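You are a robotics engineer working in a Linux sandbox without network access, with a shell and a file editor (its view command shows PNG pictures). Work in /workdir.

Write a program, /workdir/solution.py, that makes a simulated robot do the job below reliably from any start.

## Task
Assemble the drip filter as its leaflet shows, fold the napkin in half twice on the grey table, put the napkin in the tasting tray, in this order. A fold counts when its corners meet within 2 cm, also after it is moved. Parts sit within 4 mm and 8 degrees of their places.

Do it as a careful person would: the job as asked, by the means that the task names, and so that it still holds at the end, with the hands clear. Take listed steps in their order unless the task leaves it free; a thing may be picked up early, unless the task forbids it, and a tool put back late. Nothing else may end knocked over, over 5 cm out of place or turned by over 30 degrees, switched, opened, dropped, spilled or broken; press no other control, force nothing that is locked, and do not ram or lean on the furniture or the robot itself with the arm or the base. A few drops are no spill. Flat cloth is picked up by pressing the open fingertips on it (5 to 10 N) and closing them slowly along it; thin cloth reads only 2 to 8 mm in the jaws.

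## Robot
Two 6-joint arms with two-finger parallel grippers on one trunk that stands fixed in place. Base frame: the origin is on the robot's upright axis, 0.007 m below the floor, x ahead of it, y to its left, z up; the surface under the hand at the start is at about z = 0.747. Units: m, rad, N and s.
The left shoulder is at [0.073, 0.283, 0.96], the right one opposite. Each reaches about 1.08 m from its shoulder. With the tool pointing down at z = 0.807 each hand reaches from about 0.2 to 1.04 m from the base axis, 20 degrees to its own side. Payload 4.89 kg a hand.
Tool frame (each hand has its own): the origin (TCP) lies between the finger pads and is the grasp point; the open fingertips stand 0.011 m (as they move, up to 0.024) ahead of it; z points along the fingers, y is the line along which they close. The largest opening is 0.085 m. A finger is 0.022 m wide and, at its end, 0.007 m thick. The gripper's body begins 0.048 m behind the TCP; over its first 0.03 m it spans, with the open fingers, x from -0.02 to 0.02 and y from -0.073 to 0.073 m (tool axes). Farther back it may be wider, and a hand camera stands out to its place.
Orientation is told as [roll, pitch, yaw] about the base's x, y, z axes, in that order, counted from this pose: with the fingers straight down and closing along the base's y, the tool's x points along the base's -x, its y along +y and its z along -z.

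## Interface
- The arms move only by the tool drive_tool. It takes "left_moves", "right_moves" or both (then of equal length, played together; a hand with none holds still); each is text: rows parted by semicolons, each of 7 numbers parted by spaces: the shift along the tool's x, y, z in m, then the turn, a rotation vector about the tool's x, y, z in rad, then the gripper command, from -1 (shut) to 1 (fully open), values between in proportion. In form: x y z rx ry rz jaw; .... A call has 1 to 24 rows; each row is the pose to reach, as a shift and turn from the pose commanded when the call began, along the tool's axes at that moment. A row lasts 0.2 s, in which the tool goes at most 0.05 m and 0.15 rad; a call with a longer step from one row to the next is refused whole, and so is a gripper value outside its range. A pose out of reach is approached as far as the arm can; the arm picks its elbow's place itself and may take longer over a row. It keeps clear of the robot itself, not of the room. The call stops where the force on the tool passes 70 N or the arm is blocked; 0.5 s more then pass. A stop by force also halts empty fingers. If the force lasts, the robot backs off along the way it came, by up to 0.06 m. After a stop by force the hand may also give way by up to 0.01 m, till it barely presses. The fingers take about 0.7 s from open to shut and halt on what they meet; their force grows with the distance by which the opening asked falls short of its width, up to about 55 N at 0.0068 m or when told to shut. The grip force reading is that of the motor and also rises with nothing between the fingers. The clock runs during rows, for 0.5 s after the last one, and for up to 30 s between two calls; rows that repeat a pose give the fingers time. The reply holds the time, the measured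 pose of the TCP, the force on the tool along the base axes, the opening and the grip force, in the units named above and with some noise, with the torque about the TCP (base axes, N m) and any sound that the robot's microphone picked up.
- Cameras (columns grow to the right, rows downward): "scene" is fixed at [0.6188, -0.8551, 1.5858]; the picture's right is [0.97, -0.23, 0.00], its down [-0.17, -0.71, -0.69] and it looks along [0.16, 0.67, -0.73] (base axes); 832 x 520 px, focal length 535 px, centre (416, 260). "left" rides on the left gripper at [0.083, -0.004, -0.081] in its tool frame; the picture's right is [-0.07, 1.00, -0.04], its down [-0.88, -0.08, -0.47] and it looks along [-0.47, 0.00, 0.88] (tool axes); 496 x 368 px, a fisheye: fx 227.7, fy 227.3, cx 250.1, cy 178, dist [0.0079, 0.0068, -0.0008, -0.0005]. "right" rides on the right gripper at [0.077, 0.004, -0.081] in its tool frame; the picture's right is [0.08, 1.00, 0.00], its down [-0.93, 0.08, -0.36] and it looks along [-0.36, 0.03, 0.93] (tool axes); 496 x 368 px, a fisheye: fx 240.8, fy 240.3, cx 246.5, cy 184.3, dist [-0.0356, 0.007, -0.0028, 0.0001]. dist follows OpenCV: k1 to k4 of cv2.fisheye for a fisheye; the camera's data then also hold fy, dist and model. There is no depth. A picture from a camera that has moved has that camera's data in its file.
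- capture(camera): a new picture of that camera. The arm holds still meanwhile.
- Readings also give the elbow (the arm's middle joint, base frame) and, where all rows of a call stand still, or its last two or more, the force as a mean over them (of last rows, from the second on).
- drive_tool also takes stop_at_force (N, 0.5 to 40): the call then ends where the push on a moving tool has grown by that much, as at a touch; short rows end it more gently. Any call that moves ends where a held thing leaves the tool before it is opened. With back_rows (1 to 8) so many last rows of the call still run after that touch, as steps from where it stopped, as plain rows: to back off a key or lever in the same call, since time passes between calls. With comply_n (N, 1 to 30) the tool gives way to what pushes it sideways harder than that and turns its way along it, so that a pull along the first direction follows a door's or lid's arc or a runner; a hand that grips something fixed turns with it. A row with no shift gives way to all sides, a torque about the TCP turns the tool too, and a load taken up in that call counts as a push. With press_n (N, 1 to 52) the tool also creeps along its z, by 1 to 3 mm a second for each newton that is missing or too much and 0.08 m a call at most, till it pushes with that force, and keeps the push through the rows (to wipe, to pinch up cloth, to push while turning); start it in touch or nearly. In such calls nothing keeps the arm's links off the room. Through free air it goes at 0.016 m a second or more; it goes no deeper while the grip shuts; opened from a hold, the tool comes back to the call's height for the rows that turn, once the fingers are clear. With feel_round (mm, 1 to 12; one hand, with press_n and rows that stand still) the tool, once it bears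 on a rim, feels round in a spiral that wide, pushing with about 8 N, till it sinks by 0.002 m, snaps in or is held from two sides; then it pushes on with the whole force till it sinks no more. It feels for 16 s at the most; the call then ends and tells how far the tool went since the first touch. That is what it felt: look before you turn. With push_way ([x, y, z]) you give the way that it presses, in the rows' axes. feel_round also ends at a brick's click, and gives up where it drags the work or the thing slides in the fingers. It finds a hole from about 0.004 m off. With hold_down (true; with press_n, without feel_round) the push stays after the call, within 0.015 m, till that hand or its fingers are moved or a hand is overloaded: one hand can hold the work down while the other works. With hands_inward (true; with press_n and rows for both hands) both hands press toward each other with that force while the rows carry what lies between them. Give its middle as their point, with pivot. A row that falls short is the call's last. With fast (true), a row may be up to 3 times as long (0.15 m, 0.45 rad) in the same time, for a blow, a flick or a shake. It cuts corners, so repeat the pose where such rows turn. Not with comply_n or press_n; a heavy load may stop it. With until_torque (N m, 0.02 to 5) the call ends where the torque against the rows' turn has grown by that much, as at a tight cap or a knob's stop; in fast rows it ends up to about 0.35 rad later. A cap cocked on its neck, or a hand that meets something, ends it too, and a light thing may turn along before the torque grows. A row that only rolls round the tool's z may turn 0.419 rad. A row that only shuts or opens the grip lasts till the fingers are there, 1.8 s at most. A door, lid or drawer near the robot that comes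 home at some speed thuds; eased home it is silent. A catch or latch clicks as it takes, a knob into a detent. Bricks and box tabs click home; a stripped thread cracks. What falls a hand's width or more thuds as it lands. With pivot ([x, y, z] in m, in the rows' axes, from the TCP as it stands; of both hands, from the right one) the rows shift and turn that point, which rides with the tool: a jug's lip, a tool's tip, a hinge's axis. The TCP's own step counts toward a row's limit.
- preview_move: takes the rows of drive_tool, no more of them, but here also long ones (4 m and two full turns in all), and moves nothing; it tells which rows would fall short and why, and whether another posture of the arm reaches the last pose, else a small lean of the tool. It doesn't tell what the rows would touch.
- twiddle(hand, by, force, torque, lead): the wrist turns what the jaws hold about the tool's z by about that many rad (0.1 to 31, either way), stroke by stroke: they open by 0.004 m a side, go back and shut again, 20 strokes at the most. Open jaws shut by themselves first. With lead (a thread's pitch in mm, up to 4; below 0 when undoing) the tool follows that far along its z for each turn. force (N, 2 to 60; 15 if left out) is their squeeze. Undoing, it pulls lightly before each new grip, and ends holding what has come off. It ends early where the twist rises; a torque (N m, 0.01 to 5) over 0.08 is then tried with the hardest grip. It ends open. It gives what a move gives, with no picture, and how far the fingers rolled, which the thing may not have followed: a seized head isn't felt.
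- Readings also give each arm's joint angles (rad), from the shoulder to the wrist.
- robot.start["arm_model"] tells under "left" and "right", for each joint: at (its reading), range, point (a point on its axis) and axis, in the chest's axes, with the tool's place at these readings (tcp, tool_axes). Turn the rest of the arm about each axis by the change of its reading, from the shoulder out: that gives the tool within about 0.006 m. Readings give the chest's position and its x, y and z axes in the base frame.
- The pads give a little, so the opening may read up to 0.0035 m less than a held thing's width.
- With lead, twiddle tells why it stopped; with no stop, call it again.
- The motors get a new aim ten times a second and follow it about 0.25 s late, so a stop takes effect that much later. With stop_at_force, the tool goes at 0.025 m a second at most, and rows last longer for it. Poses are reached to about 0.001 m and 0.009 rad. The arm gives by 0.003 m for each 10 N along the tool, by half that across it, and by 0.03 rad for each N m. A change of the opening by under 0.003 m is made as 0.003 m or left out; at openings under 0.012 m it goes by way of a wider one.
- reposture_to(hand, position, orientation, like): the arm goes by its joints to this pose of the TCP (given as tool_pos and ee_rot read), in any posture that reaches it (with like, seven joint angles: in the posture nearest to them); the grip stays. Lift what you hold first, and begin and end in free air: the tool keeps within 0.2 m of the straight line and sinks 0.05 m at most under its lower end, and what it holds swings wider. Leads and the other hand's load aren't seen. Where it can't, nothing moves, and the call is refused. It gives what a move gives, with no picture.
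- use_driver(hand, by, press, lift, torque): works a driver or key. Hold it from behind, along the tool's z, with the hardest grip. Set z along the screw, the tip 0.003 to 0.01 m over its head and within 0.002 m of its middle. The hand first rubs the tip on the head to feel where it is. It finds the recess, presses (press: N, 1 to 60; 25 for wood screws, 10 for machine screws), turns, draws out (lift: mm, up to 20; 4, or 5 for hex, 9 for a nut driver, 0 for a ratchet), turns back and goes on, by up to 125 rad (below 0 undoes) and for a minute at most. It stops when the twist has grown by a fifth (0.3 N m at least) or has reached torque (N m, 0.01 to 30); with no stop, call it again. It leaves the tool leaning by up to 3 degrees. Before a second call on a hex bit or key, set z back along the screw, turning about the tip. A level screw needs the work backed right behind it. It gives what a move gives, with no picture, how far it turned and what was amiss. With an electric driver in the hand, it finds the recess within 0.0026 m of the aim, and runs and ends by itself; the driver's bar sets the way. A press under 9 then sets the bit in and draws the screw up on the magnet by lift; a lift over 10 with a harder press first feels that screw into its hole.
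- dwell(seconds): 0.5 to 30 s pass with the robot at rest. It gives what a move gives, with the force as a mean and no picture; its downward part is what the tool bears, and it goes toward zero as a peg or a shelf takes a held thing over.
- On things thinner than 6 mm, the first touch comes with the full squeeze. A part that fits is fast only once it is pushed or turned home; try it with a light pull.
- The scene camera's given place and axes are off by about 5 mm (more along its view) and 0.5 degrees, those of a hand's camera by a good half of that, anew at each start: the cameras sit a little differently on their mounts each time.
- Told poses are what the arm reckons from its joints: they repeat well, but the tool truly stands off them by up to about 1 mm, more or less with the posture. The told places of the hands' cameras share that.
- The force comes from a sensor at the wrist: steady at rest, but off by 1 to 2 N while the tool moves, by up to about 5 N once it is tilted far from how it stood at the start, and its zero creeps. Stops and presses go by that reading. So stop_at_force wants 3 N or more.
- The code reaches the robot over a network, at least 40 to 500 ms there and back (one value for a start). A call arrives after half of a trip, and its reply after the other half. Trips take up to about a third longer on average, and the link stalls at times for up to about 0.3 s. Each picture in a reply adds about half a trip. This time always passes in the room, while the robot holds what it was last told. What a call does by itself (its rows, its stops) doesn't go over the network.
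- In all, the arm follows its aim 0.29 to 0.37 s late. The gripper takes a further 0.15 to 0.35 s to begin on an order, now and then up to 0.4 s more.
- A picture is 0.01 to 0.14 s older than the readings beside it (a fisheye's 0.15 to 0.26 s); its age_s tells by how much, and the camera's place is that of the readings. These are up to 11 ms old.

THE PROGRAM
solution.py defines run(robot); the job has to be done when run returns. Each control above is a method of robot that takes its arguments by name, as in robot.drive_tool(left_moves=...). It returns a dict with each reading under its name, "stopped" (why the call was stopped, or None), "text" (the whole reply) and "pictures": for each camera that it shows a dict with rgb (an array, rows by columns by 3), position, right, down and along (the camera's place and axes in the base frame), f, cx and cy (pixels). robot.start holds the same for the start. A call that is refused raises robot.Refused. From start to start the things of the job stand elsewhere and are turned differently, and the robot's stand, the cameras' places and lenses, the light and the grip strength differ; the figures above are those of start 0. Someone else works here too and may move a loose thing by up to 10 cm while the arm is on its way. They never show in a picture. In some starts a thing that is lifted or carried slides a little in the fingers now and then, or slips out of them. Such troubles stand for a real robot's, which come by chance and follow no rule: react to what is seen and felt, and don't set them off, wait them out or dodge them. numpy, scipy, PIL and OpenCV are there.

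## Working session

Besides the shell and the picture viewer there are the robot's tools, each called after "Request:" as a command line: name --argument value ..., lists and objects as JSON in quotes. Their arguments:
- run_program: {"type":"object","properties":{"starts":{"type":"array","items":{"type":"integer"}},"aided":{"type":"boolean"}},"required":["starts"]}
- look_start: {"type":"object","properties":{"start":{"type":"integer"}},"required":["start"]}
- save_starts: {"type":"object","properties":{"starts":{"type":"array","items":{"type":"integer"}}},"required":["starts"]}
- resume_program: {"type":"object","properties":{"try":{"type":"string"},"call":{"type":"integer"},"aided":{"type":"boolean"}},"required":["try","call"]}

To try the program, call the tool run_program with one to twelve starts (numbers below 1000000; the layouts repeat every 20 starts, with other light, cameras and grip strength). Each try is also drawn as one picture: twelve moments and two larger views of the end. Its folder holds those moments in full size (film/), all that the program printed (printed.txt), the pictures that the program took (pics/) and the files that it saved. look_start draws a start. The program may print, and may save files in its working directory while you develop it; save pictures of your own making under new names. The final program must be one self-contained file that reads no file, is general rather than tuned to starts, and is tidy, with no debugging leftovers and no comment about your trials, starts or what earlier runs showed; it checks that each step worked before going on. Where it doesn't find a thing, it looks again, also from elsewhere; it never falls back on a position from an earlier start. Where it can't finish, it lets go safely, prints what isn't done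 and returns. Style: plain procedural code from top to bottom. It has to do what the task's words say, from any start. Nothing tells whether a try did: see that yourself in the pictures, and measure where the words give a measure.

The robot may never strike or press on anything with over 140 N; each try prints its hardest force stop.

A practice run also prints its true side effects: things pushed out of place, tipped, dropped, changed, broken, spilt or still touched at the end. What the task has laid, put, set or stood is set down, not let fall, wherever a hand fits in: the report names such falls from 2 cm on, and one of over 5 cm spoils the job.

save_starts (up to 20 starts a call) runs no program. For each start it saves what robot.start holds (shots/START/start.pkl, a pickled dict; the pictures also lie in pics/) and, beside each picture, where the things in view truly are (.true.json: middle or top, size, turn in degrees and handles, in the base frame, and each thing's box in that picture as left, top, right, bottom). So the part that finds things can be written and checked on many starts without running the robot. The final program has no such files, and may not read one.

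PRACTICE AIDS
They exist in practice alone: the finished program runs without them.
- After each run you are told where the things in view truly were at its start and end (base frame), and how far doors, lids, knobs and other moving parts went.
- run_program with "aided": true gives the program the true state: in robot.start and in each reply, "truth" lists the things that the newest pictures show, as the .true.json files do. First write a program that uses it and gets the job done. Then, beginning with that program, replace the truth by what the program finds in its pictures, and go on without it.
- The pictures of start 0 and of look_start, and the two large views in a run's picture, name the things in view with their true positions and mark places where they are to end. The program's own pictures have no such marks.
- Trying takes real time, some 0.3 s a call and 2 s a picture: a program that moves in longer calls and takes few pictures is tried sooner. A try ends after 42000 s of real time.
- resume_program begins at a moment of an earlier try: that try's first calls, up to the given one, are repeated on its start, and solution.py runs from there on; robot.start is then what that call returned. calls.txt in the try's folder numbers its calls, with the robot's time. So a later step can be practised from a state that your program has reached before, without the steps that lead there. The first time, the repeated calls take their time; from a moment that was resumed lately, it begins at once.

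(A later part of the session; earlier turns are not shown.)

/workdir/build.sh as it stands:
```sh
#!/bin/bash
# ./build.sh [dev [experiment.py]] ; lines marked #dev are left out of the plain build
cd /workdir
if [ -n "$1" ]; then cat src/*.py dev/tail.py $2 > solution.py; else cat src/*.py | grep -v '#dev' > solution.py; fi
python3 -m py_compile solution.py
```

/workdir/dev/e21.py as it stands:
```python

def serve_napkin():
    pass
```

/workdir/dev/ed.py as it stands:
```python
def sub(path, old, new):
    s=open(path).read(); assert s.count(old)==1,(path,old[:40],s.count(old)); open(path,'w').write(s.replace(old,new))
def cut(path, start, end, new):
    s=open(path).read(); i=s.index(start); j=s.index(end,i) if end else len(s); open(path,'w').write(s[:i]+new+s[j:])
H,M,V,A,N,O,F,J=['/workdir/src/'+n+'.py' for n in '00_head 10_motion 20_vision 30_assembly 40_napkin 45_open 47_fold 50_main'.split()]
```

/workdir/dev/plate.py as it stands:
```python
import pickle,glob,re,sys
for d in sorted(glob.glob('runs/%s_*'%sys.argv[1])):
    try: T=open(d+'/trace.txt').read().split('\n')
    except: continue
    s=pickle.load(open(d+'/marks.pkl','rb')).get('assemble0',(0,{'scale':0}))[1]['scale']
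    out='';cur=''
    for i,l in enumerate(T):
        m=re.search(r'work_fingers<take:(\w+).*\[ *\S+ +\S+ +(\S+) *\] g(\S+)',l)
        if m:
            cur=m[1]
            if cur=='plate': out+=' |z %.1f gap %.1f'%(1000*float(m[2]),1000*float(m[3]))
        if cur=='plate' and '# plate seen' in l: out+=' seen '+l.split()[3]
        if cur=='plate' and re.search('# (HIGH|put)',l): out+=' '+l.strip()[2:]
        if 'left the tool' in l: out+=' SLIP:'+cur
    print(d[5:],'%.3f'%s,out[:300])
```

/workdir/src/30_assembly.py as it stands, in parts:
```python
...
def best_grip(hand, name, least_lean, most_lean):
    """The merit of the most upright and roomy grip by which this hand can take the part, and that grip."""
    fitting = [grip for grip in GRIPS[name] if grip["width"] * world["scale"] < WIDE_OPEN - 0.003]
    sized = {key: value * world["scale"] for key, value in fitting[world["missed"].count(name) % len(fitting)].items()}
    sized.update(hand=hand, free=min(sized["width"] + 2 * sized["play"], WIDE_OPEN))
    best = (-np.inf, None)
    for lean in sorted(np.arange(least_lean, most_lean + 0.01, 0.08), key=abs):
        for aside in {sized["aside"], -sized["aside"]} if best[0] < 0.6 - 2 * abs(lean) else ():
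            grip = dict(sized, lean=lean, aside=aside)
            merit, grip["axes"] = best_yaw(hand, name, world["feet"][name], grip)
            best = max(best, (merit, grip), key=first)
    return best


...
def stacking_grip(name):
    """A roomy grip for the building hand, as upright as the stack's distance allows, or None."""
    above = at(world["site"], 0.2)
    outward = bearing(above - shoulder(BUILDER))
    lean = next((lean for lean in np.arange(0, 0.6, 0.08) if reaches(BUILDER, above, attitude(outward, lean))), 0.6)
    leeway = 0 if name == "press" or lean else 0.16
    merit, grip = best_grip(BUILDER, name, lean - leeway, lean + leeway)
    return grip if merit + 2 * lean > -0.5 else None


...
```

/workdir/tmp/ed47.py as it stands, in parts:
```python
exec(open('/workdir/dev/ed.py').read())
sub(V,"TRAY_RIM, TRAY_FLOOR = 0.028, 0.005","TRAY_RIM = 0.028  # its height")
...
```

```bash
cd /workdir && python3 - <<'E'
exec(open('/workdir/dev/ed.py').read())
sub(A,'''    best = (-np.inf, None)
    for lean in sorted(np.arange(least_lean, most_lean + 0.01, 0.08), key=abs):
''','''    best, leans = (-np.inf, None), np.arange(least_lean, most_lean + 0.01, 0.08).round(2)
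    if sized["aside"]:
        # A finger that leans only a little would catch the rim with its higher corner and ride up over it.
        leans = np.unique(np.sign(leans) * np.maximum(abs(leans), 0.32))
    for lean in sorted(leans, key=abs):
''')
sub(A,'''leeway = 0 if name == "press" or lean else 0.16''','''leeway = 0.16 if name in ("glass", "cup", "lid") and not lean else 0''')
E
./build.sh dev dev/e21.py
```

```text
(no output)
```

Request:
run_program --starts '[136,137,138,139,140,141,142,143,148,150,154,155]' --aided true

```text
start 136: the program ran to its end; ended at 455 s after 170 calls; force stops 0; side effects: none; picture: runs/056_start136/film.png
truly, at the start (base frame, m): coaster middle [0.922, -0.225, 0.744], turned -29.0 degrees; tasting glass middle [0.921, -0.086, 0.775], turned -28.0 degrees; filter plate middle [0.812, -0.003, 0.746], turned -39.0 degrees; filter cup middle [0.988, -0.152, 0.762], turned 72.0 degrees; filter press middle [0.768, -0.121, 0.757], turned -18.0 degrees; filter lid middle [0.72, 0.011, 0.751], turned 161.0 degrees; napkin middle [0.796, -0.433, 0.752], its own corners [[0.784, -0.375, 0.739], [0.847, -0.347, 0.744], [0.869, -0.529, 0.739], [0.671, -0.472, 0.739]], 35% lying open; grey table top [0.869, -0.397, 0.738], turned -104.0 degrees; tasting tray top [0.66, -0.696, 0.743], turned -102.0 degrees; tower lid middle [0.736, 0.25, 0.752], turned -49.0 degrees; drip spreader middle [0.868, 0.197, 0.747], turned -108.0 degrees; tasting tray middle [0.66, -0.696, 0.751], turned -102.0 degrees; coffee cylinder middle [0.955, 0.108, 0.764], turned -107.0 degrees; water vessel middle [0.826, 0.298, 0.774], turned -115.0 degrees
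truly, at the end (base frame, m): coaster middle [0.743, -0.145, 0.746], turned -3.0 degrees; tasting glass middle [0.921, -0.086, 0.775], turned -28.0 degrees; filter plate middle [0.671, -0.083, 0.746], turned -48.0 degrees; filter cup middle [0.988, -0.152, 0.762], turned 72.0 degrees; filter press middle [0.782, -0.112, 0.757], turned -19.0 degrees; filter lid middle [0.72, 0.011, 0.751], turned 161.0 degrees; napkin middle [0.796, -0.433, 0.752], its own corners [[0.784, -0.375, 0.739], [0.847, -0.347, 0.744], [0.869, -0.529, 0.739], [0.671, -0.472, 0.739]], 35% lying open; grey table top [0.869, -0.397, 0.738], turned -104.0 degrees; tasting tray top [0.66, -0.696, 0.743], turned -102.0 degrees; tasting tray middle [0.66, -0.696, 0.751], turned -102.0 degrees

start 137: the program ran to its end; ended at 320 s after 178 calls; force stops 0; side effects: none; picture: runs/056_start137/film.png
truly, at the start (base frame, m): coaster middle [0.651, 0.15, 0.753], turned -174.0 degrees; tasting glass middle [0.959, 0.023, 0.788], turned 73.0 degrees; filter plate middle [0.709, 0.251, 0.756], turned -118.0 degrees; filter cup middle [0.767, -0.026, 0.773], turned 8.0 degrees; filter press middle [0.85, 0.168, 0.768], turned -30.0 degrees; filter lid middle [0.67, -0.002, 0.761], turned 70.0 degrees; napkin middle [0.765, -0.22, 0.762], its own corners [[0.713, -0.196, 0.747], [0.765, -0.122, 0.747], [0.912, -0.216, 0.747], [0.707, -0.351, 0.75]], 38% lying open; grey table top [0.904, -0.205, 0.747], turned -95.0 degrees; tasting tray top [0.664, -0.512, 0.751], turned -95.0 degrees; tasting tray middle [0.664, -0.512, 0.76], turned -95.0 degrees; tower lid middle [0.663, 0.388, 0.761], turned -77.0 degrees; water vessel middle [0.723, 0.456, 0.783], turned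 -67.0 degrees; drip spreader middle [0.814, 0.387, 0.755], turned -141.0 degrees
truly, at the end (base frame, m): coaster middle [0.876, 0.197, 0.753], turned -165.0 degrees; tasting glass middle [0.876, 0.197, 0.794], turned 140.0 degrees; filter plate middle [0.876, 0.196, 0.837], turned -119.0 degrees; filter cup middle [0.876, 0.197, 0.863], turned 27.0 degrees; filter lid middle [0.876, 0.197, 0.898], turned 90.0 degrees; napkin middle [0.765, -0.22, 0.762], its own corners [[0.713, -0.196, 0.747], [0.765, -0.122, 0.747], [0.912, -0.216, 0.747], [0.707, -0.351, 0.75]], 38% lying open; grey table top [0.904, -0.205, 0.747], turned -95.0 degrees; tasting tray top [0.664, -0.512, 0.751], turned -95.0 degrees; knurled dome nut middle [0.65, 0.558, 0.758], turned -101.0 degrees; tasting tray middle [0.664, -0.512, 0.76], turned -95.0 degrees; tower lid middle [0.663, 0.388, 0.761], turned -77.0 degrees; water vessel middle [0.723, 0.456, 0.783], turned -67.0 degrees; tower pillar middle [0.751, 0.559, 0.775], turned -147.0 degrees; knurled dome nut middle [0.705, 0.661, 0.758], turned -119.0 degrees; tower pillar middle [0.796, 0.549, 0.775], turned -112.0 degrees

start 138: the program ran to its end; ended at 352 s after 181 calls; force stops 0; side effects: none; picture: runs/056_start138/film.png
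truly, at the start (base frame, m): coaster middle [0.788, -0.119, 0.752], turned 169.0 degrees; tasting glass middle [0.993, 0.135, 0.784], turned -41.0 degrees; filter plate middle [0.701, 0.132, 0.754], turned -167.0 degrees; filter cup middle [0.998, -0.025, 0.77], turned -16.0 degrees; filter press middle [0.746, 0.05, 0.765], turned 132.0 degrees; filter lid middle [0.822, 0.01, 0.759], turned 105.0 degrees; napkin middle [0.814, -0.275, 0.762], its own corners [[0.794, -0.242, 0.746], [0.853, -0.191, 0.746], [0.919, -0.271, 0.763], [0.727, -0.361, 0.746]], 25% lying open; grey table top [0.939, -0.269, 0.745], turned -94.0 degrees; tasting tray top [0.759, -0.6, 0.75], turned -103.0 degrees; tower lid middle [0.693, 0.28, 0.759], turned -123.0 degrees; tasting tray middle [0.759, -0.6, 0.758], turned -103.0 degrees
truly, at the end (base frame, m): coaster middle [0.867, 0.134, 0.752], turned 161.0 degrees; tasting glass middle [0.868, 0.134, 0.79], turned 48.0 degrees; filter plate middle [0.868, 0.135, 0.831], turned -162.0 degrees; filter cup middle [0.868, 0.136, 0.855], turned 128.0 degrees; filter lid middle [0.869, 0.136, 0.888], turned 114.0 degrees; napkin middle [0.814, -0.275, 0.762], its own corners [[0.794, -0.242, 0.746], [0.853, -0.191, 0.746], [0.919, -0.271, 0.763], [0.727, -0.361, 0.746]], 25% lying open; grey table top [0.939, -0.269, 0.745], turned -94.0 degrees; tasting tray top [0.759, -0.6, 0.75], turned -103.0 degrees; knurled dome nut middle [0.697, 0.469, 0.756], turned -82.0 degrees; knurled dome nut middle [0.686, 0.569, 0.756], turned -59.0 degrees; water vessel middle [0.767, 0.39, 0.786], turned -57.0 degrees; tower pillar middle [0.768, 0.573, 0.775], turned -98.0 degrees; tower lid middle [0.693, 0.28, 0.759], turned -123.0 degrees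; tasting tray middle [0.759, -0.6, 0.758], turned -103.0 degrees; tower pillar middle [0.798, 0.532, 0.775], turned -78.0 degrees

start 139: the program ran to its end; ended at 454 s after 243 calls; force stops 0; side effects: none; picture: runs/056_start139/film.png
truly, at the start (base frame, m): coaster middle [0.823, 0.174, 0.74], turned -86.0 degrees; tasting glass middle [0.92, 0.035, 0.775], turned -48.0 degrees; filter plate middle [0.95, 0.299, 0.742], turned 100.0 degrees; filter cup middle [0.682, 0.208, 0.76], turned 92.0 degrees; filter press middle [0.676, 0.314, 0.754], turned -9.0 degrees; filter lid middle [0.747, 0.312, 0.748], turned -76.0 degrees; napkin middle [0.823, -0.111, 0.75], its own corners [[0.788, -0.073, 0.733], [0.852, -0.089, 0.779], [0.944, -0.068, 0.733], [0.753, -0.204, 0.733]], 32% lying open; grey table top [0.96, -0.091, 0.733], turned -86.0 degrees; tasting tray top [0.822, -0.448, 0.737], turned -84.0 degrees; tower lid middle [0.644, 0.446, 0.747], turned -88.0 degrees; water vessel middle [0.663, 0.537, 0.767], turned -117.0 degrees; tasting tray middle [0.822, -0.448, 0.746], turned -84.0 degrees; drip spreader middle [0.756, 0.486, 0.741], turned -62.0 degrees
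truly, at the end (base frame, m): coaster middle [0.868, 0.302, 0.74], turned -99.0 degrees; tasting glass middle [0.869, 0.302, 0.781], turned 128.0 degrees; filter plate middle [0.869, 0.302, 0.826], turned 135.0 degrees; filter cup middle [0.868, 0.303, 0.852], turned 103.0 degrees; filter lid middle [0.868, 0.303, 0.888], turned -53.0 degrees; napkin middle [0.823, -0.111, 0.75], its own corners [[0.788, -0.073, 0.733], [0.852, -0.089, 0.779], [0.944, -0.068, 0.733], [0.753, -0.204, 0.733]], 32% lying open; grey table top [0.96, -0.091, 0.733], turned -86.0 degrees; tasting tray top [0.822, -0.448, 0.737], turned -84.0 degrees; water vessel middle [0.663, 0.537, 0.767], turned -117.0 degrees; tower lid middle [0.644, 0.446, 0.747], turned -88.0 degrees; knurled dome nut middle [0.588, 0.646, 0.744], turned -68.0 degrees; knurled dome nut middle [0.638, 0.676, 0.744], turned -135.0 degrees; tower pillar middle [0.724, 0.616, 0.765], turned -83.0 degrees; drip spreader middle [0.756, 0.486, 0.741], turned -62.0 degrees; tower pillar middle [0.692, 0.706, 0.765], turned -70.0 degrees

start 140: the program ran to its end; ended at 422 s after 248 calls; force stops 0; side effects: none; picture: runs/056_start140/film.png
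truly, at the start (base frame, m): coaster middle [0.932, 0.118, 0.753], turned -28.0 degrees; tasting glass middle [0.859, 0.391, 0.785], turned -75.0 degrees; filter plate middle [0.64, 0.238, 0.755], turned 139.0 degrees; filter cup middle [0.915, 0.199, 0.771], turned -176.0 degrees; filter press middle [0.691, 0.343, 0.766], turned 3.0 degrees; filter lid middle [0.594, 0.333, 0.76], turned 37.0 degrees; napkin middle [0.814, -0.052, 0.763], its own corners [[0.787, -0.008, 0.748], [0.835, 0.043, 0.764], [0.899, -0.027, 0.749], [0.724, -0.156, 0.748]], 31% lying open; grey table top [0.942, 0.0, 0.747], turned -78.0 degrees; tasting tray top [0.867, -0.36, 0.752], turned -78.0 degrees; tasting tray middle [0.867, -0.36, 0.762], turned -78.0 degrees; tower lid middle [0.572, 0.465, 0.761], turned -71.0 degrees
truly, at the end (base frame, m): coaster middle [0.798, 0.37, 0.753], turned 9.0 degrees; tasting glass middle [0.799, 0.371, 0.79], turned -75.0 degrees; filter plate middle [0.799, 0.371, 0.83], turned 153.0 degrees; filter cup middle [0.798, 0.37, 0.854], turned -163.0 degrees; filter lid middle [0.798, 0.37, 0.886], turned 42.0 degrees; napkin middle [0.814, -0.052, 0.763], its own corners [[0.787, -0.008, 0.748], [0.835, 0.043, 0.764], [0.899, -0.027, 0.749], [0.724, -0.156, 0.748]], 31% lying open; grey table top [0.942, 0.0, 0.747], turned -78.0 degrees; tasting tray top [0.867, -0.36, 0.752], turned -78.0 degrees; tower lid middle [0.572, 0.465, 0.761], turned -71.0 degrees; water vessel middle [0.606, 0.595, 0.787], turned -111.0 degrees; tower pillar middle [0.589, 0.68, 0.778], turned -99.0 degrees; drip spreader middle [0.684, 0.545, 0.756], turned -84.0 degrees; knurled dome nut middle [0.542, 0.711, 0.758], turned -55.0 degrees; ceramic filter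 middle [0.678, 0.619, 0.786], turned -95.0 degrees; tower pillar middle [0.57, 0.78, 0.778], turned -77.0 degrees

start 141: the program ran to its end; ended at 430 s after 202 calls; force stops 0; side effects: none; picture: runs/056_start141/film.png
truly, at the start (base frame, m): coaster middle [0.883, -0.217, 0.745], turned 8.0 degrees; tasting glass middle [0.803, 0.074, 0.78], turned 91.0 degrees; filter plate middle [0.649, -0.033, 0.747], turned 79.0 degrees; filter cup middle [0.793, -0.008, 0.765], turned 93.0 degrees; filter press middle [1.009, -0.011, 0.759], turned 173.0 degrees; filter lid middle [0.739, -0.179, 0.753], turned 1.0 degrees; napkin middle [0.768, -0.386, 0.752], its own corners [[0.743, -0.342, 0.738], [0.806, -0.292, 0.746], [0.874, -0.362, 0.738], [0.673, -0.476, 0.738]], 33% lying open; grey table top [0.897, -0.352, 0.738], turned -99.0 degrees; tasting tray top [0.75, -0.667, 0.742], turned -92.0 degrees; tasting tray middle [0.75, -0.667, 0.751], turned -92.0 degrees; tower lid middle [0.715, 0.188, 0.752], turned -91.0 degrees; water vessel middle [0.734, 0.363, 0.778], turned -95.0 degrees; drip spreader middle [0.831, 0.258, 0.747], turned -149.0 degrees
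truly, at the end (base frame, m): coaster middle [0.862, 0.07, 0.745], turned 1.0 degrees; tasting glass middle [0.862, 0.07, 0.786], turned 103.0 degrees; filter plate middle [0.862, 0.069, 0.831], turned 93.0 degrees; filter cup middle [0.863, 0.069, 0.857], turned 65.0 degrees; filter lid middle [0.863, 0.069, 0.892], turned 19.0 degrees; napkin middle [0.768, -0.386, 0.752], its own corners [[0.743, -0.342, 0.738], [0.806, -0.292, 0.746], [0.874, -0.362, 0.738], [0.673, -0.476, 0.738]], 33% lying open; grey table top [0.897, -0.352, 0.738], turned -99.0 degrees; tasting tray top [0.75, -0.667, 0.742], turned -92.0 degrees; water vessel middle [0.734, 0.363, 0.778], turned -95.0 degrees; knurled dome nut middle [0.738, 0.49, 0.749], turned -96.0 degrees; knurled dome nut middle [0.77, 0.529, 0.749], turned -114.0 degrees

start 142: the program ran to its end; ended at 274 s after 159 calls; force stops 0; side effects: none; picture: runs/056_start142/film.png
truly, at the start (base frame, m): coaster middle [0.728, 0.262, 0.757], turned 108.0 degrees; tasting glass middle [0.911, 0.255, 0.79], turned 14.0 degrees; filter plate middle [0.698, 0.031, 0.759], turned -64.0 degrees; filter cup middle [0.795, -0.025, 0.776], turned 76.0 degrees; filter press middle [0.748, 0.126, 0.771], turned 48.0 degrees; filter lid middle [0.919, 0.13, 0.764], turned -104.0 degrees; napkin middle [0.893, -0.13, 0.769], its own corners [[0.887, -0.081, 0.75], [0.928, -0.029, 0.762], [0.98, -0.127, 0.75], [0.771, -0.206, 0.75]], 25% lying open; grey table top [1.002, -0.096, 0.75], turned -82.0 degrees; tasting tray top [0.925, -0.434, 0.755], turned -84.0 degrees; tower lid middle [0.699, 0.409, 0.764], turned -33.0 degrees; coffee cylinder middle [0.829, 0.41, 0.776], turned -52.0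 degrees; water vessel middle [0.703, 0.52, 0.786], turned -32.0 degrees; drip spreader middle [0.778, 0.475, 0.758], turned -97.0 degrees
truly, at the end (base frame, m): coaster middle [0.889, 0.294, 0.757], turned 91.0 degrees; tasting glass middle [0.89, 0.295, 0.797], turned 15.0 degrees; filter plate middle [0.89, 0.294, 0.84], turned -43.0 degrees; filter cup middle [0.89, 0.294, 0.865], turned 99.0 degrees; filter lid middle [0.89, 0.295, 0.9], turned -93.0 degrees; napkin middle [0.893, -0.13, 0.769], its own corners [[0.887, -0.081, 0.75], [0.928, -0.029, 0.762], [0.98, -0.127, 0.75], [0.771, -0.206, 0.75]], 25% lying open; grey table top [1.002, -0.096, 0.75], turned -82.0 degrees; tasting tray top [0.925, -0.434, 0.755], turned -84.0 degrees; knurled dome nut middle [0.598, 0.642, 0.761], turned -76.0 degrees; water vessel middle [0.703, 0.52, 0.786], turned -32.0 degrees; tower lid middle [0.699, 0.409, 0.764], turned -33.0 degrees; knurled dome nut middle [0.589, 0.709, 0.761], turned -109.0 degrees; tower pillar middle [0.722, 0.627, 0.779], turned -74.0 degrees; tower pillar middle [0.682, 0.707, 0.779], turned -135.0 degrees; drip spreader middle [0.778, 0.475, 0.758], turned -97.0 degrees; ceramic filter middle [0.786, 0.552, 0.788], turned -25.0 degrees

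start 143: the program ran to its end; ended at 456 s after 247 calls; force stops 0; side effects: none; picture: runs/056_start143/film.png
truly, at the start (base frame, m): coaster middle [0.883, 0.086, 0.748], turned -163.0 degrees; tasting glass middle [0.853, 0.232, 0.779], turned -3.0 degrees; filter plate middle [0.986, 0.184, 0.75], turned -174.0 degrees; filter cup middle [0.73, 0.169, 0.766], turned -64.0 degrees; filter press middle [0.776, 0.035, 0.761], turned -130.0 degrees; filter lid middle [0.769, -0.132, 0.756], turned -111.0 degrees; napkin middle [0.809, -0.24, 0.758], its own corners [[0.785, -0.194, 0.743], [0.858, -0.151, 0.743], [0.889, -0.272, 0.743], [0.71, -0.329, 0.743]], 34% lying open; grey table top [0.971, -0.197, 0.742], turned -88.0 degrees; tasting tray top [0.793, -0.54, 0.747], turned -94.0 degrees; tower lid middle [0.669, 0.31, 0.756], turned -65.0 degrees; water vessel middle [0.687, 0.446, 0.779], turned -95.0 degrees
truly, at the end (base frame, m): coaster middle [0.867, 0.206, 0.748], turned 174.0 degrees; tasting glass middle [0.867, 0.206, 0.785], turned 30.0 degrees; filter plate middle [0.867, 0.205, 0.825], turned -95.0 degrees; filter cup middle [0.866, 0.205, 0.848], turned -59.0 degrees; filter lid middle [0.867, 0.205, 0.879], turned -63.0 degrees; napkin middle [0.811, -0.238, 0.758], its own corners [[0.786, -0.184, 0.743], [0.865, -0.151, 0.743], [0.889, -0.272, 0.743], [0.708, -0.331, 0.743]], 34% lying open; grey table top [0.971, -0.197, 0.742], turned -88.0 degrees; tasting tray top [0.793, -0.54, 0.747], turned -94.0 degrees; water vessel middle [0.687, 0.446, 0.779], turned -95.0 degrees; knurled dome nut middle [0.637, 0.617, 0.753], turned -96.0 degrees; knurled dome nut middle [0.684, 0.551, 0.753], turned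 -62.0 degrees; tower pillar middle [0.701, 0.602, 0.774], turned -45.0 degrees; tower pillar middle [0.744, 0.493, 0.774], turned -62.0 degrees; tower lid middle [0.669, 0.31, 0.756], turned -65.0 degrees; tower pillar middle [0.75, 0.654, 0.774], turned -61.0 degrees

start 148: the program ran to its end; ended at 351 s after 182 calls; force stops 0; side effects: none; picture: runs/056_start148/film.png
truly, at the start (base frame, m): coaster middle [0.87, -0.084, 0.737], turned -170.0 degrees; tasting glass middle [0.897, 0.194, 0.771], turned 92.0 degrees; filter plate middle [0.758, 0.037, 0.739], turned 176.0 degrees; filter cup middle [0.624, -0.071, 0.757], turned -123.0 degrees; filter press middle [0.622, 0.123, 0.751], turned 31.0 degrees; filter lid middle [0.748, 0.16, 0.745], turned 164.0 degrees; napkin middle [0.846, -0.248, 0.745], its own corners [[0.805, -0.215, 0.731], [0.923, -0.154, 0.732], [0.969, -0.21, 0.744], [0.789, -0.362, 0.731]], 36% lying open; grey table top [0.915, -0.223, 0.731], turned -93.0 degrees; tasting tray top [0.747, -0.554, 0.736], turned -90.0 degrees; tasting tray middle [0.747, -0.554, 0.744], turned -90.0 degrees; tower lid middle [0.641, 0.379, 0.745], turned -107.0 degrees
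truly, at the end (base frame, m): coaster middle [0.873, 0.176, 0.737], turned -108.0 degrees; tasting glass middle [0.873, 0.177, 0.778], turned 90.0 degrees; filter plate middle [0.873, 0.178, 0.821], turned -171.0 degrees; filter cup middle [0.874, 0.178, 0.846], turned -99.0 degrees; filter lid middle [0.874, 0.177, 0.881], turned 169.0 degrees; napkin middle [0.846, -0.248, 0.745], its own corners [[0.805, -0.215, 0.731], [0.923, -0.154, 0.732], [0.969, -0.21, 0.744], [0.789, -0.362, 0.731]], 36% lying open; grey table top [0.915, -0.223, 0.731], turned -93.0 degrees; tasting tray top [0.747, -0.554, 0.736], turned -90.0 degrees; knurled dome nut middle [0.647, 0.496, 0.742], turned -119.0 degrees; water vessel middle [0.701, 0.45, 0.767], turned -76.0 degrees; tower lid middle [0.641, 0.379, 0.745], turned -107.0 degrees; tower pillar middle [0.704, 0.515, 0.762], turned -136.0 degrees; tower pillar middle [0.75, 0.552, 0.762], turned -55.0 degrees; tasting tray middle [0.747, -0.554, 0.744], turned -90.0 degrees

start 150: the program ran to its end; ended at 378 s after 181 calls; force stops 0; side effects: none; picture: runs/056_start150/film.png
truly, at the start (base frame, m): coaster middle [0.771, 0.063, 0.755], turned -40.0 degrees; tasting glass middle [0.64, 0.079, 0.789], turned -64.0 degrees; filter plate middle [0.96, -0.074, 0.757], turned -54.0 degrees; filter cup middle [0.844, 0.242, 0.774], turned 42.0 degrees; filter press middle [0.634, 0.21, 0.769], turned -128.0 degrees; filter lid middle [0.863, 0.057, 0.762], turned 76.0 degrees; napkin middle [0.824, -0.182, 0.765], its own corners [[0.791, -0.15, 0.748], [0.853, -0.09, 0.748], [0.942, -0.176, 0.748], [0.756, -0.311, 0.748]], 32% lying open; grey table top [0.914, -0.171, 0.748], turned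 -92.0 degrees; tasting tray top [0.752, -0.5, 0.753], turned -92.0 degrees; tower lid middle [0.71, 0.371, 0.762], turned -121.0 degrees; coffee cylinder middle [0.865, 0.368, 0.775], turned -53.0 degrees; tasting tray middle [0.752, -0.5, 0.761], turned -92.0 degrees; drip spreader middle [0.795, 0.416, 0.757], turned -55.0 degrees; water vessel middle [0.71, 0.529, 0.783], turned -112.0 degrees; ceramic filter middle [0.828, 0.489, 0.783], turned -117.0 degrees; drip flask middle [0.918, 0.48, 0.779], turned -111.0 degrees
truly, at the end (base frame, m): coaster middle [0.868, 0.228, 0.755], turned -48.0 degrees; tasting glass middle [0.868, 0.228, 0.795], turned -47.0 degrees; filter plate middle [0.868, 0.229, 0.838], turned 85.0 degrees; filter cup middle [0.868, 0.229, 0.864], turned 41.0 degrees; filter lid middle [0.868, 0.229, 0.899], turned 88.0 degrees; napkin middle [0.824, -0.182, 0.765], its own corners [[0.791, -0.15, 0.748], [0.853, -0.09, 0.748], [0.942, -0.176, 0.748], [0.756, -0.311, 0.748]], 32% lying open; grey table top [0.914, -0.171, 0.748], turned -92.0 degrees; tasting tray top [0.752, -0.5, 0.753], turned -92.0 degrees; water vessel middle [0.71, 0.529, 0.783], turned -112.0 degrees; knurled dome nut middle [0.65, 0.682, 0.759], turned -88.0 degrees; tower lid middle [0.71, 0.371, 0.762], turned -121.0 degrees; knurled dome nut middle [0.71, 0.623, 0.759], turned -106.0 degrees; tasting tray middle [0.752, -0.5, 0.761], turned -92.0 degrees; tower pillar middle [0.697, 0.709, 0.779], turned -73.0 degrees; tower pillar middle [0.768, 0.597, 0.779], turned -37.0 degrees; tower pillar middle [0.745, 0.659, 0.779], turned -74.0 degrees

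start 154: the program ran to its end; ended at 389 s after 201 calls; force stops 0; side effects: none; picture: runs/056_start154/film.png
truly, at the start (base frame, m): coaster middle [0.881, -0.226, 0.748], turned 138.0 degrees; tasting glass middle [0.76, -0.01, 0.782], turned -103.0 degrees; filter plate middle [0.742, -0.128, 0.75], turned 108.0 degrees; filter cup middle [0.915, -0.026, 0.767], turned 76.0 degrees; filter press middle [0.602, -0.132, 0.762], turned 73.0 degrees; filter lid middle [0.678, 0.054, 0.756], turned 57.0 degrees; napkin middle [0.778, -0.384, 0.757], its own corners [[0.754, -0.337, 0.742], [0.824, -0.303, 0.742], [0.926, -0.432, 0.742], [0.661, -0.466, 0.743]], 36% lying open; grey table top [0.874, -0.406, 0.741], turned -105.0 degrees; tasting tray top [0.624, -0.686, 0.746], turned -106.0 degrees; tasting tray middle [0.624, -0.686, 0.756], turned -106.0 degrees; tower lid middle [0.807, 0.181, 0.755], turned -64.0 degrees
truly, at the end (base frame, m): coaster middle [0.802, 0.027, 0.748], turned 143.0 degrees; tasting glass middle [0.803, 0.027, 0.788], turned -99.0 degrees; filter plate middle [0.802, 0.026, 0.831], turned 119.0 degrees; filter cup middle [0.803, 0.027, 0.856], turned -66.0 degrees; filter lid middle [0.803, 0.026, 0.891], turned 59.0 degrees; napkin middle [0.778, -0.384, 0.757], its own corners [[0.754, -0.337, 0.742], [0.824, -0.303, 0.742], [0.926, -0.432, 0.742], [0.661, -0.466, 0.743]], 36% lying open; grey table top [0.874, -0.406, 0.741], turned -105.0 degrees; tasting tray top [0.624, -0.686, 0.746], turned -106.0 degrees; tasting tray middle [0.624, -0.686, 0.756], turned -106.0 degrees

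start 155: the program ran to its end; ended at 621 s after 265 calls; force stops 0; side effects: none; picture: runs/056_start155/film.png
truly, at the start (base frame, m): coaster middle [0.943, -0.202, 0.746], turned -153.0 degrees; tasting glass middle [0.956, 0.063, 0.778], turned 146.0 degrees; filter plate middle [0.739, 0.052, 0.748], turned 89.0 degrees; filter cup middle [0.742, -0.25, 0.764], turned 37.0 degrees; filter press middle [0.906, -0.111, 0.759], turned -54.0 degrees; filter lid middle [0.82, -0.044, 0.754], turned -89.0 degrees; napkin middle [0.793, -0.384, 0.758], its own corners [[0.765, -0.339, 0.741], [0.889, -0.357, 0.742], [0.942, -0.401, 0.741], [0.692, -0.452, 0.741]], 29% lying open; grey table top [0.918, -0.354, 0.74], turned -96.0 degrees; tasting tray top [0.764, -0.675, 0.745], turned -96.0 degrees; knurled dome nut middle [0.697, 0.501, 0.751], turned -145.0 degrees; tower pillar middle [0.747, 0.483, 0.772], turned -73.0 degrees; knurled dome nut middle [0.71, 0.374, 0.751], turned -81.0 degrees; tower pillar middle [0.758, 0.552, 0.772], turned -137.0 degrees
truly, at the end (base frame, m): coaster middle [0.85, 0.057, 0.746], turned -142.0 degrees; tasting glass middle [0.85, 0.058, 0.783], turned -36.0 degrees; filter plate middle [0.85, 0.058, 0.823], turned 92.0 degrees; filter cup middle [0.849, 0.059, 0.847], turned 132.0 degrees; filter lid middle [0.849, 0.059, 0.878], turned -71.0 degrees; napkin middle [0.793, -0.384, 0.758], its own corners [[0.765, -0.339, 0.741], [0.889, -0.357, 0.742], [0.942, -0.401, 0.741], [0.692, -0.452, 0.741]], 29% lying open; grey table top [0.918, -0.354, 0.74], turned -96.0 degrees; tasting tray top [0.764, -0.675, 0.745], turned -96.0 degrees; knurled dome nut middle [0.697, 0.501, 0.751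], turned -145.0 degrees; tower pillar middle [0.747, 0.483, 0.772], turned -73.0 degrees; knurled dome nut middle [0.71, 0.374, 0.751], turned -81.0 degrees; tower pillar middle [0.758, 0.552, 0.772], turned -137.0 degrees
```

```bash
cd /workdir && cp dev/final_046.py solution.py; python3 dev/plate.py 056; grep -c "Broken" runs/056*/trace.txt | grep -v ':0'
```

```text
056_start136 0.950  |z 20.7 gap 76.0 put 0.1 seen 0.8 SLIP:coaster
056_start137 1.053  SLIP:press |z 33.1 gap 14.7 HIGH 0.2 seen 0.3
056_start138 0.993  |z 18.3 gap 79.6 HIGH 0.1 seen 0.3
056_start139 1.078  |z 33.5 gap 14.8 SLIP:plate seen 1.1 seen 0.1 |z 33.6 gap 14.8 put 0.1 seen 0.7 |z 29.1 gap 14.8 seen 0.6 |z 33.4 gap 14.8 SLIP:plate seen 14.6 seen 0.4 |z 33.5 gap 14.8 HIGH 0.2 seen 0.6
056_start140 0.966  |z 19.5 gap 77.1 HIGH 3.9 HIGH 3.5 HIGH 3.6 HIGH 3.6 HIGH 3.3 HIGH 3.4 HIGH 3.6 HIGH 2.9 HIGH 8.3 HIGH 2.6 seen 0.2
056_start141 1.076  |z 33.5 gap 14.4 HIGH 0.3 seen 0.8
056_start142 1.043  |z 33.5 gap 14.5 HIGH -0.0 seen 0.1
056_start143 0.957  |z 21.3 gap 77.2 put -0.2 seen 0.2 seen 0.7 |z 19.8 gap 77.2 HIGH 0.2 seen 0.6
056_start148 1.046  |z 33.4 gap 14.0 HIGH 0.4 seen 0.1
056_start150 1.051  |z 35.4 gap 14.1 put -0.2 seen 0.5 seen 1.2 |z 34.0 gap 14.7 HIGH 0.5 seen 1.6
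056_start154 1.037  |z 32.9 gap 14.1 HIGH 0.4 seen 0.1
056_start155 0.967  |z 18.8 gap 78.1 HIGH 5.1 HIGH 5.0 HIGH -0.4 seen 3.6
runs/056_start136/trace.txt:2
```

```bash
cd /workdir && ls && wc -l src/* && cat build.sh && ls runs | tail -20
```

```text
__pycache__
build.sh
dev
pics
runs
shots
solution.py
src
start0
tmp
   60 src/00_head.py
  233 src/10_motion.py
  350 src/20_vision.py
  351 src/30_assembly.py
  114 src/40_napkin.py
  271 src/45_open.py
  214 src/47_fold.py
   49 src/50_main.py
 1642 total
#!/bin/bash
# ./build.sh [dev [experiment.py]] ; lines marked #dev are left out of the plain build
cd /workdir
if [ -n "$1" ]; then cat src/*.py dev/tail.py $2 > solution.py; else cat src/*.py | grep -v '#dev' > solution.py; fi
python3 -m py_compile solution.py
054_start129
054_start130
054_start131
054_start132
054_start133
054_start134
054_start135
055_start208
056_start136
056_start137
056_start138
056_start139
056_start140
056_start141
056_start142
056_start143
056_start148
056_start150
056_start154
056_start155
```

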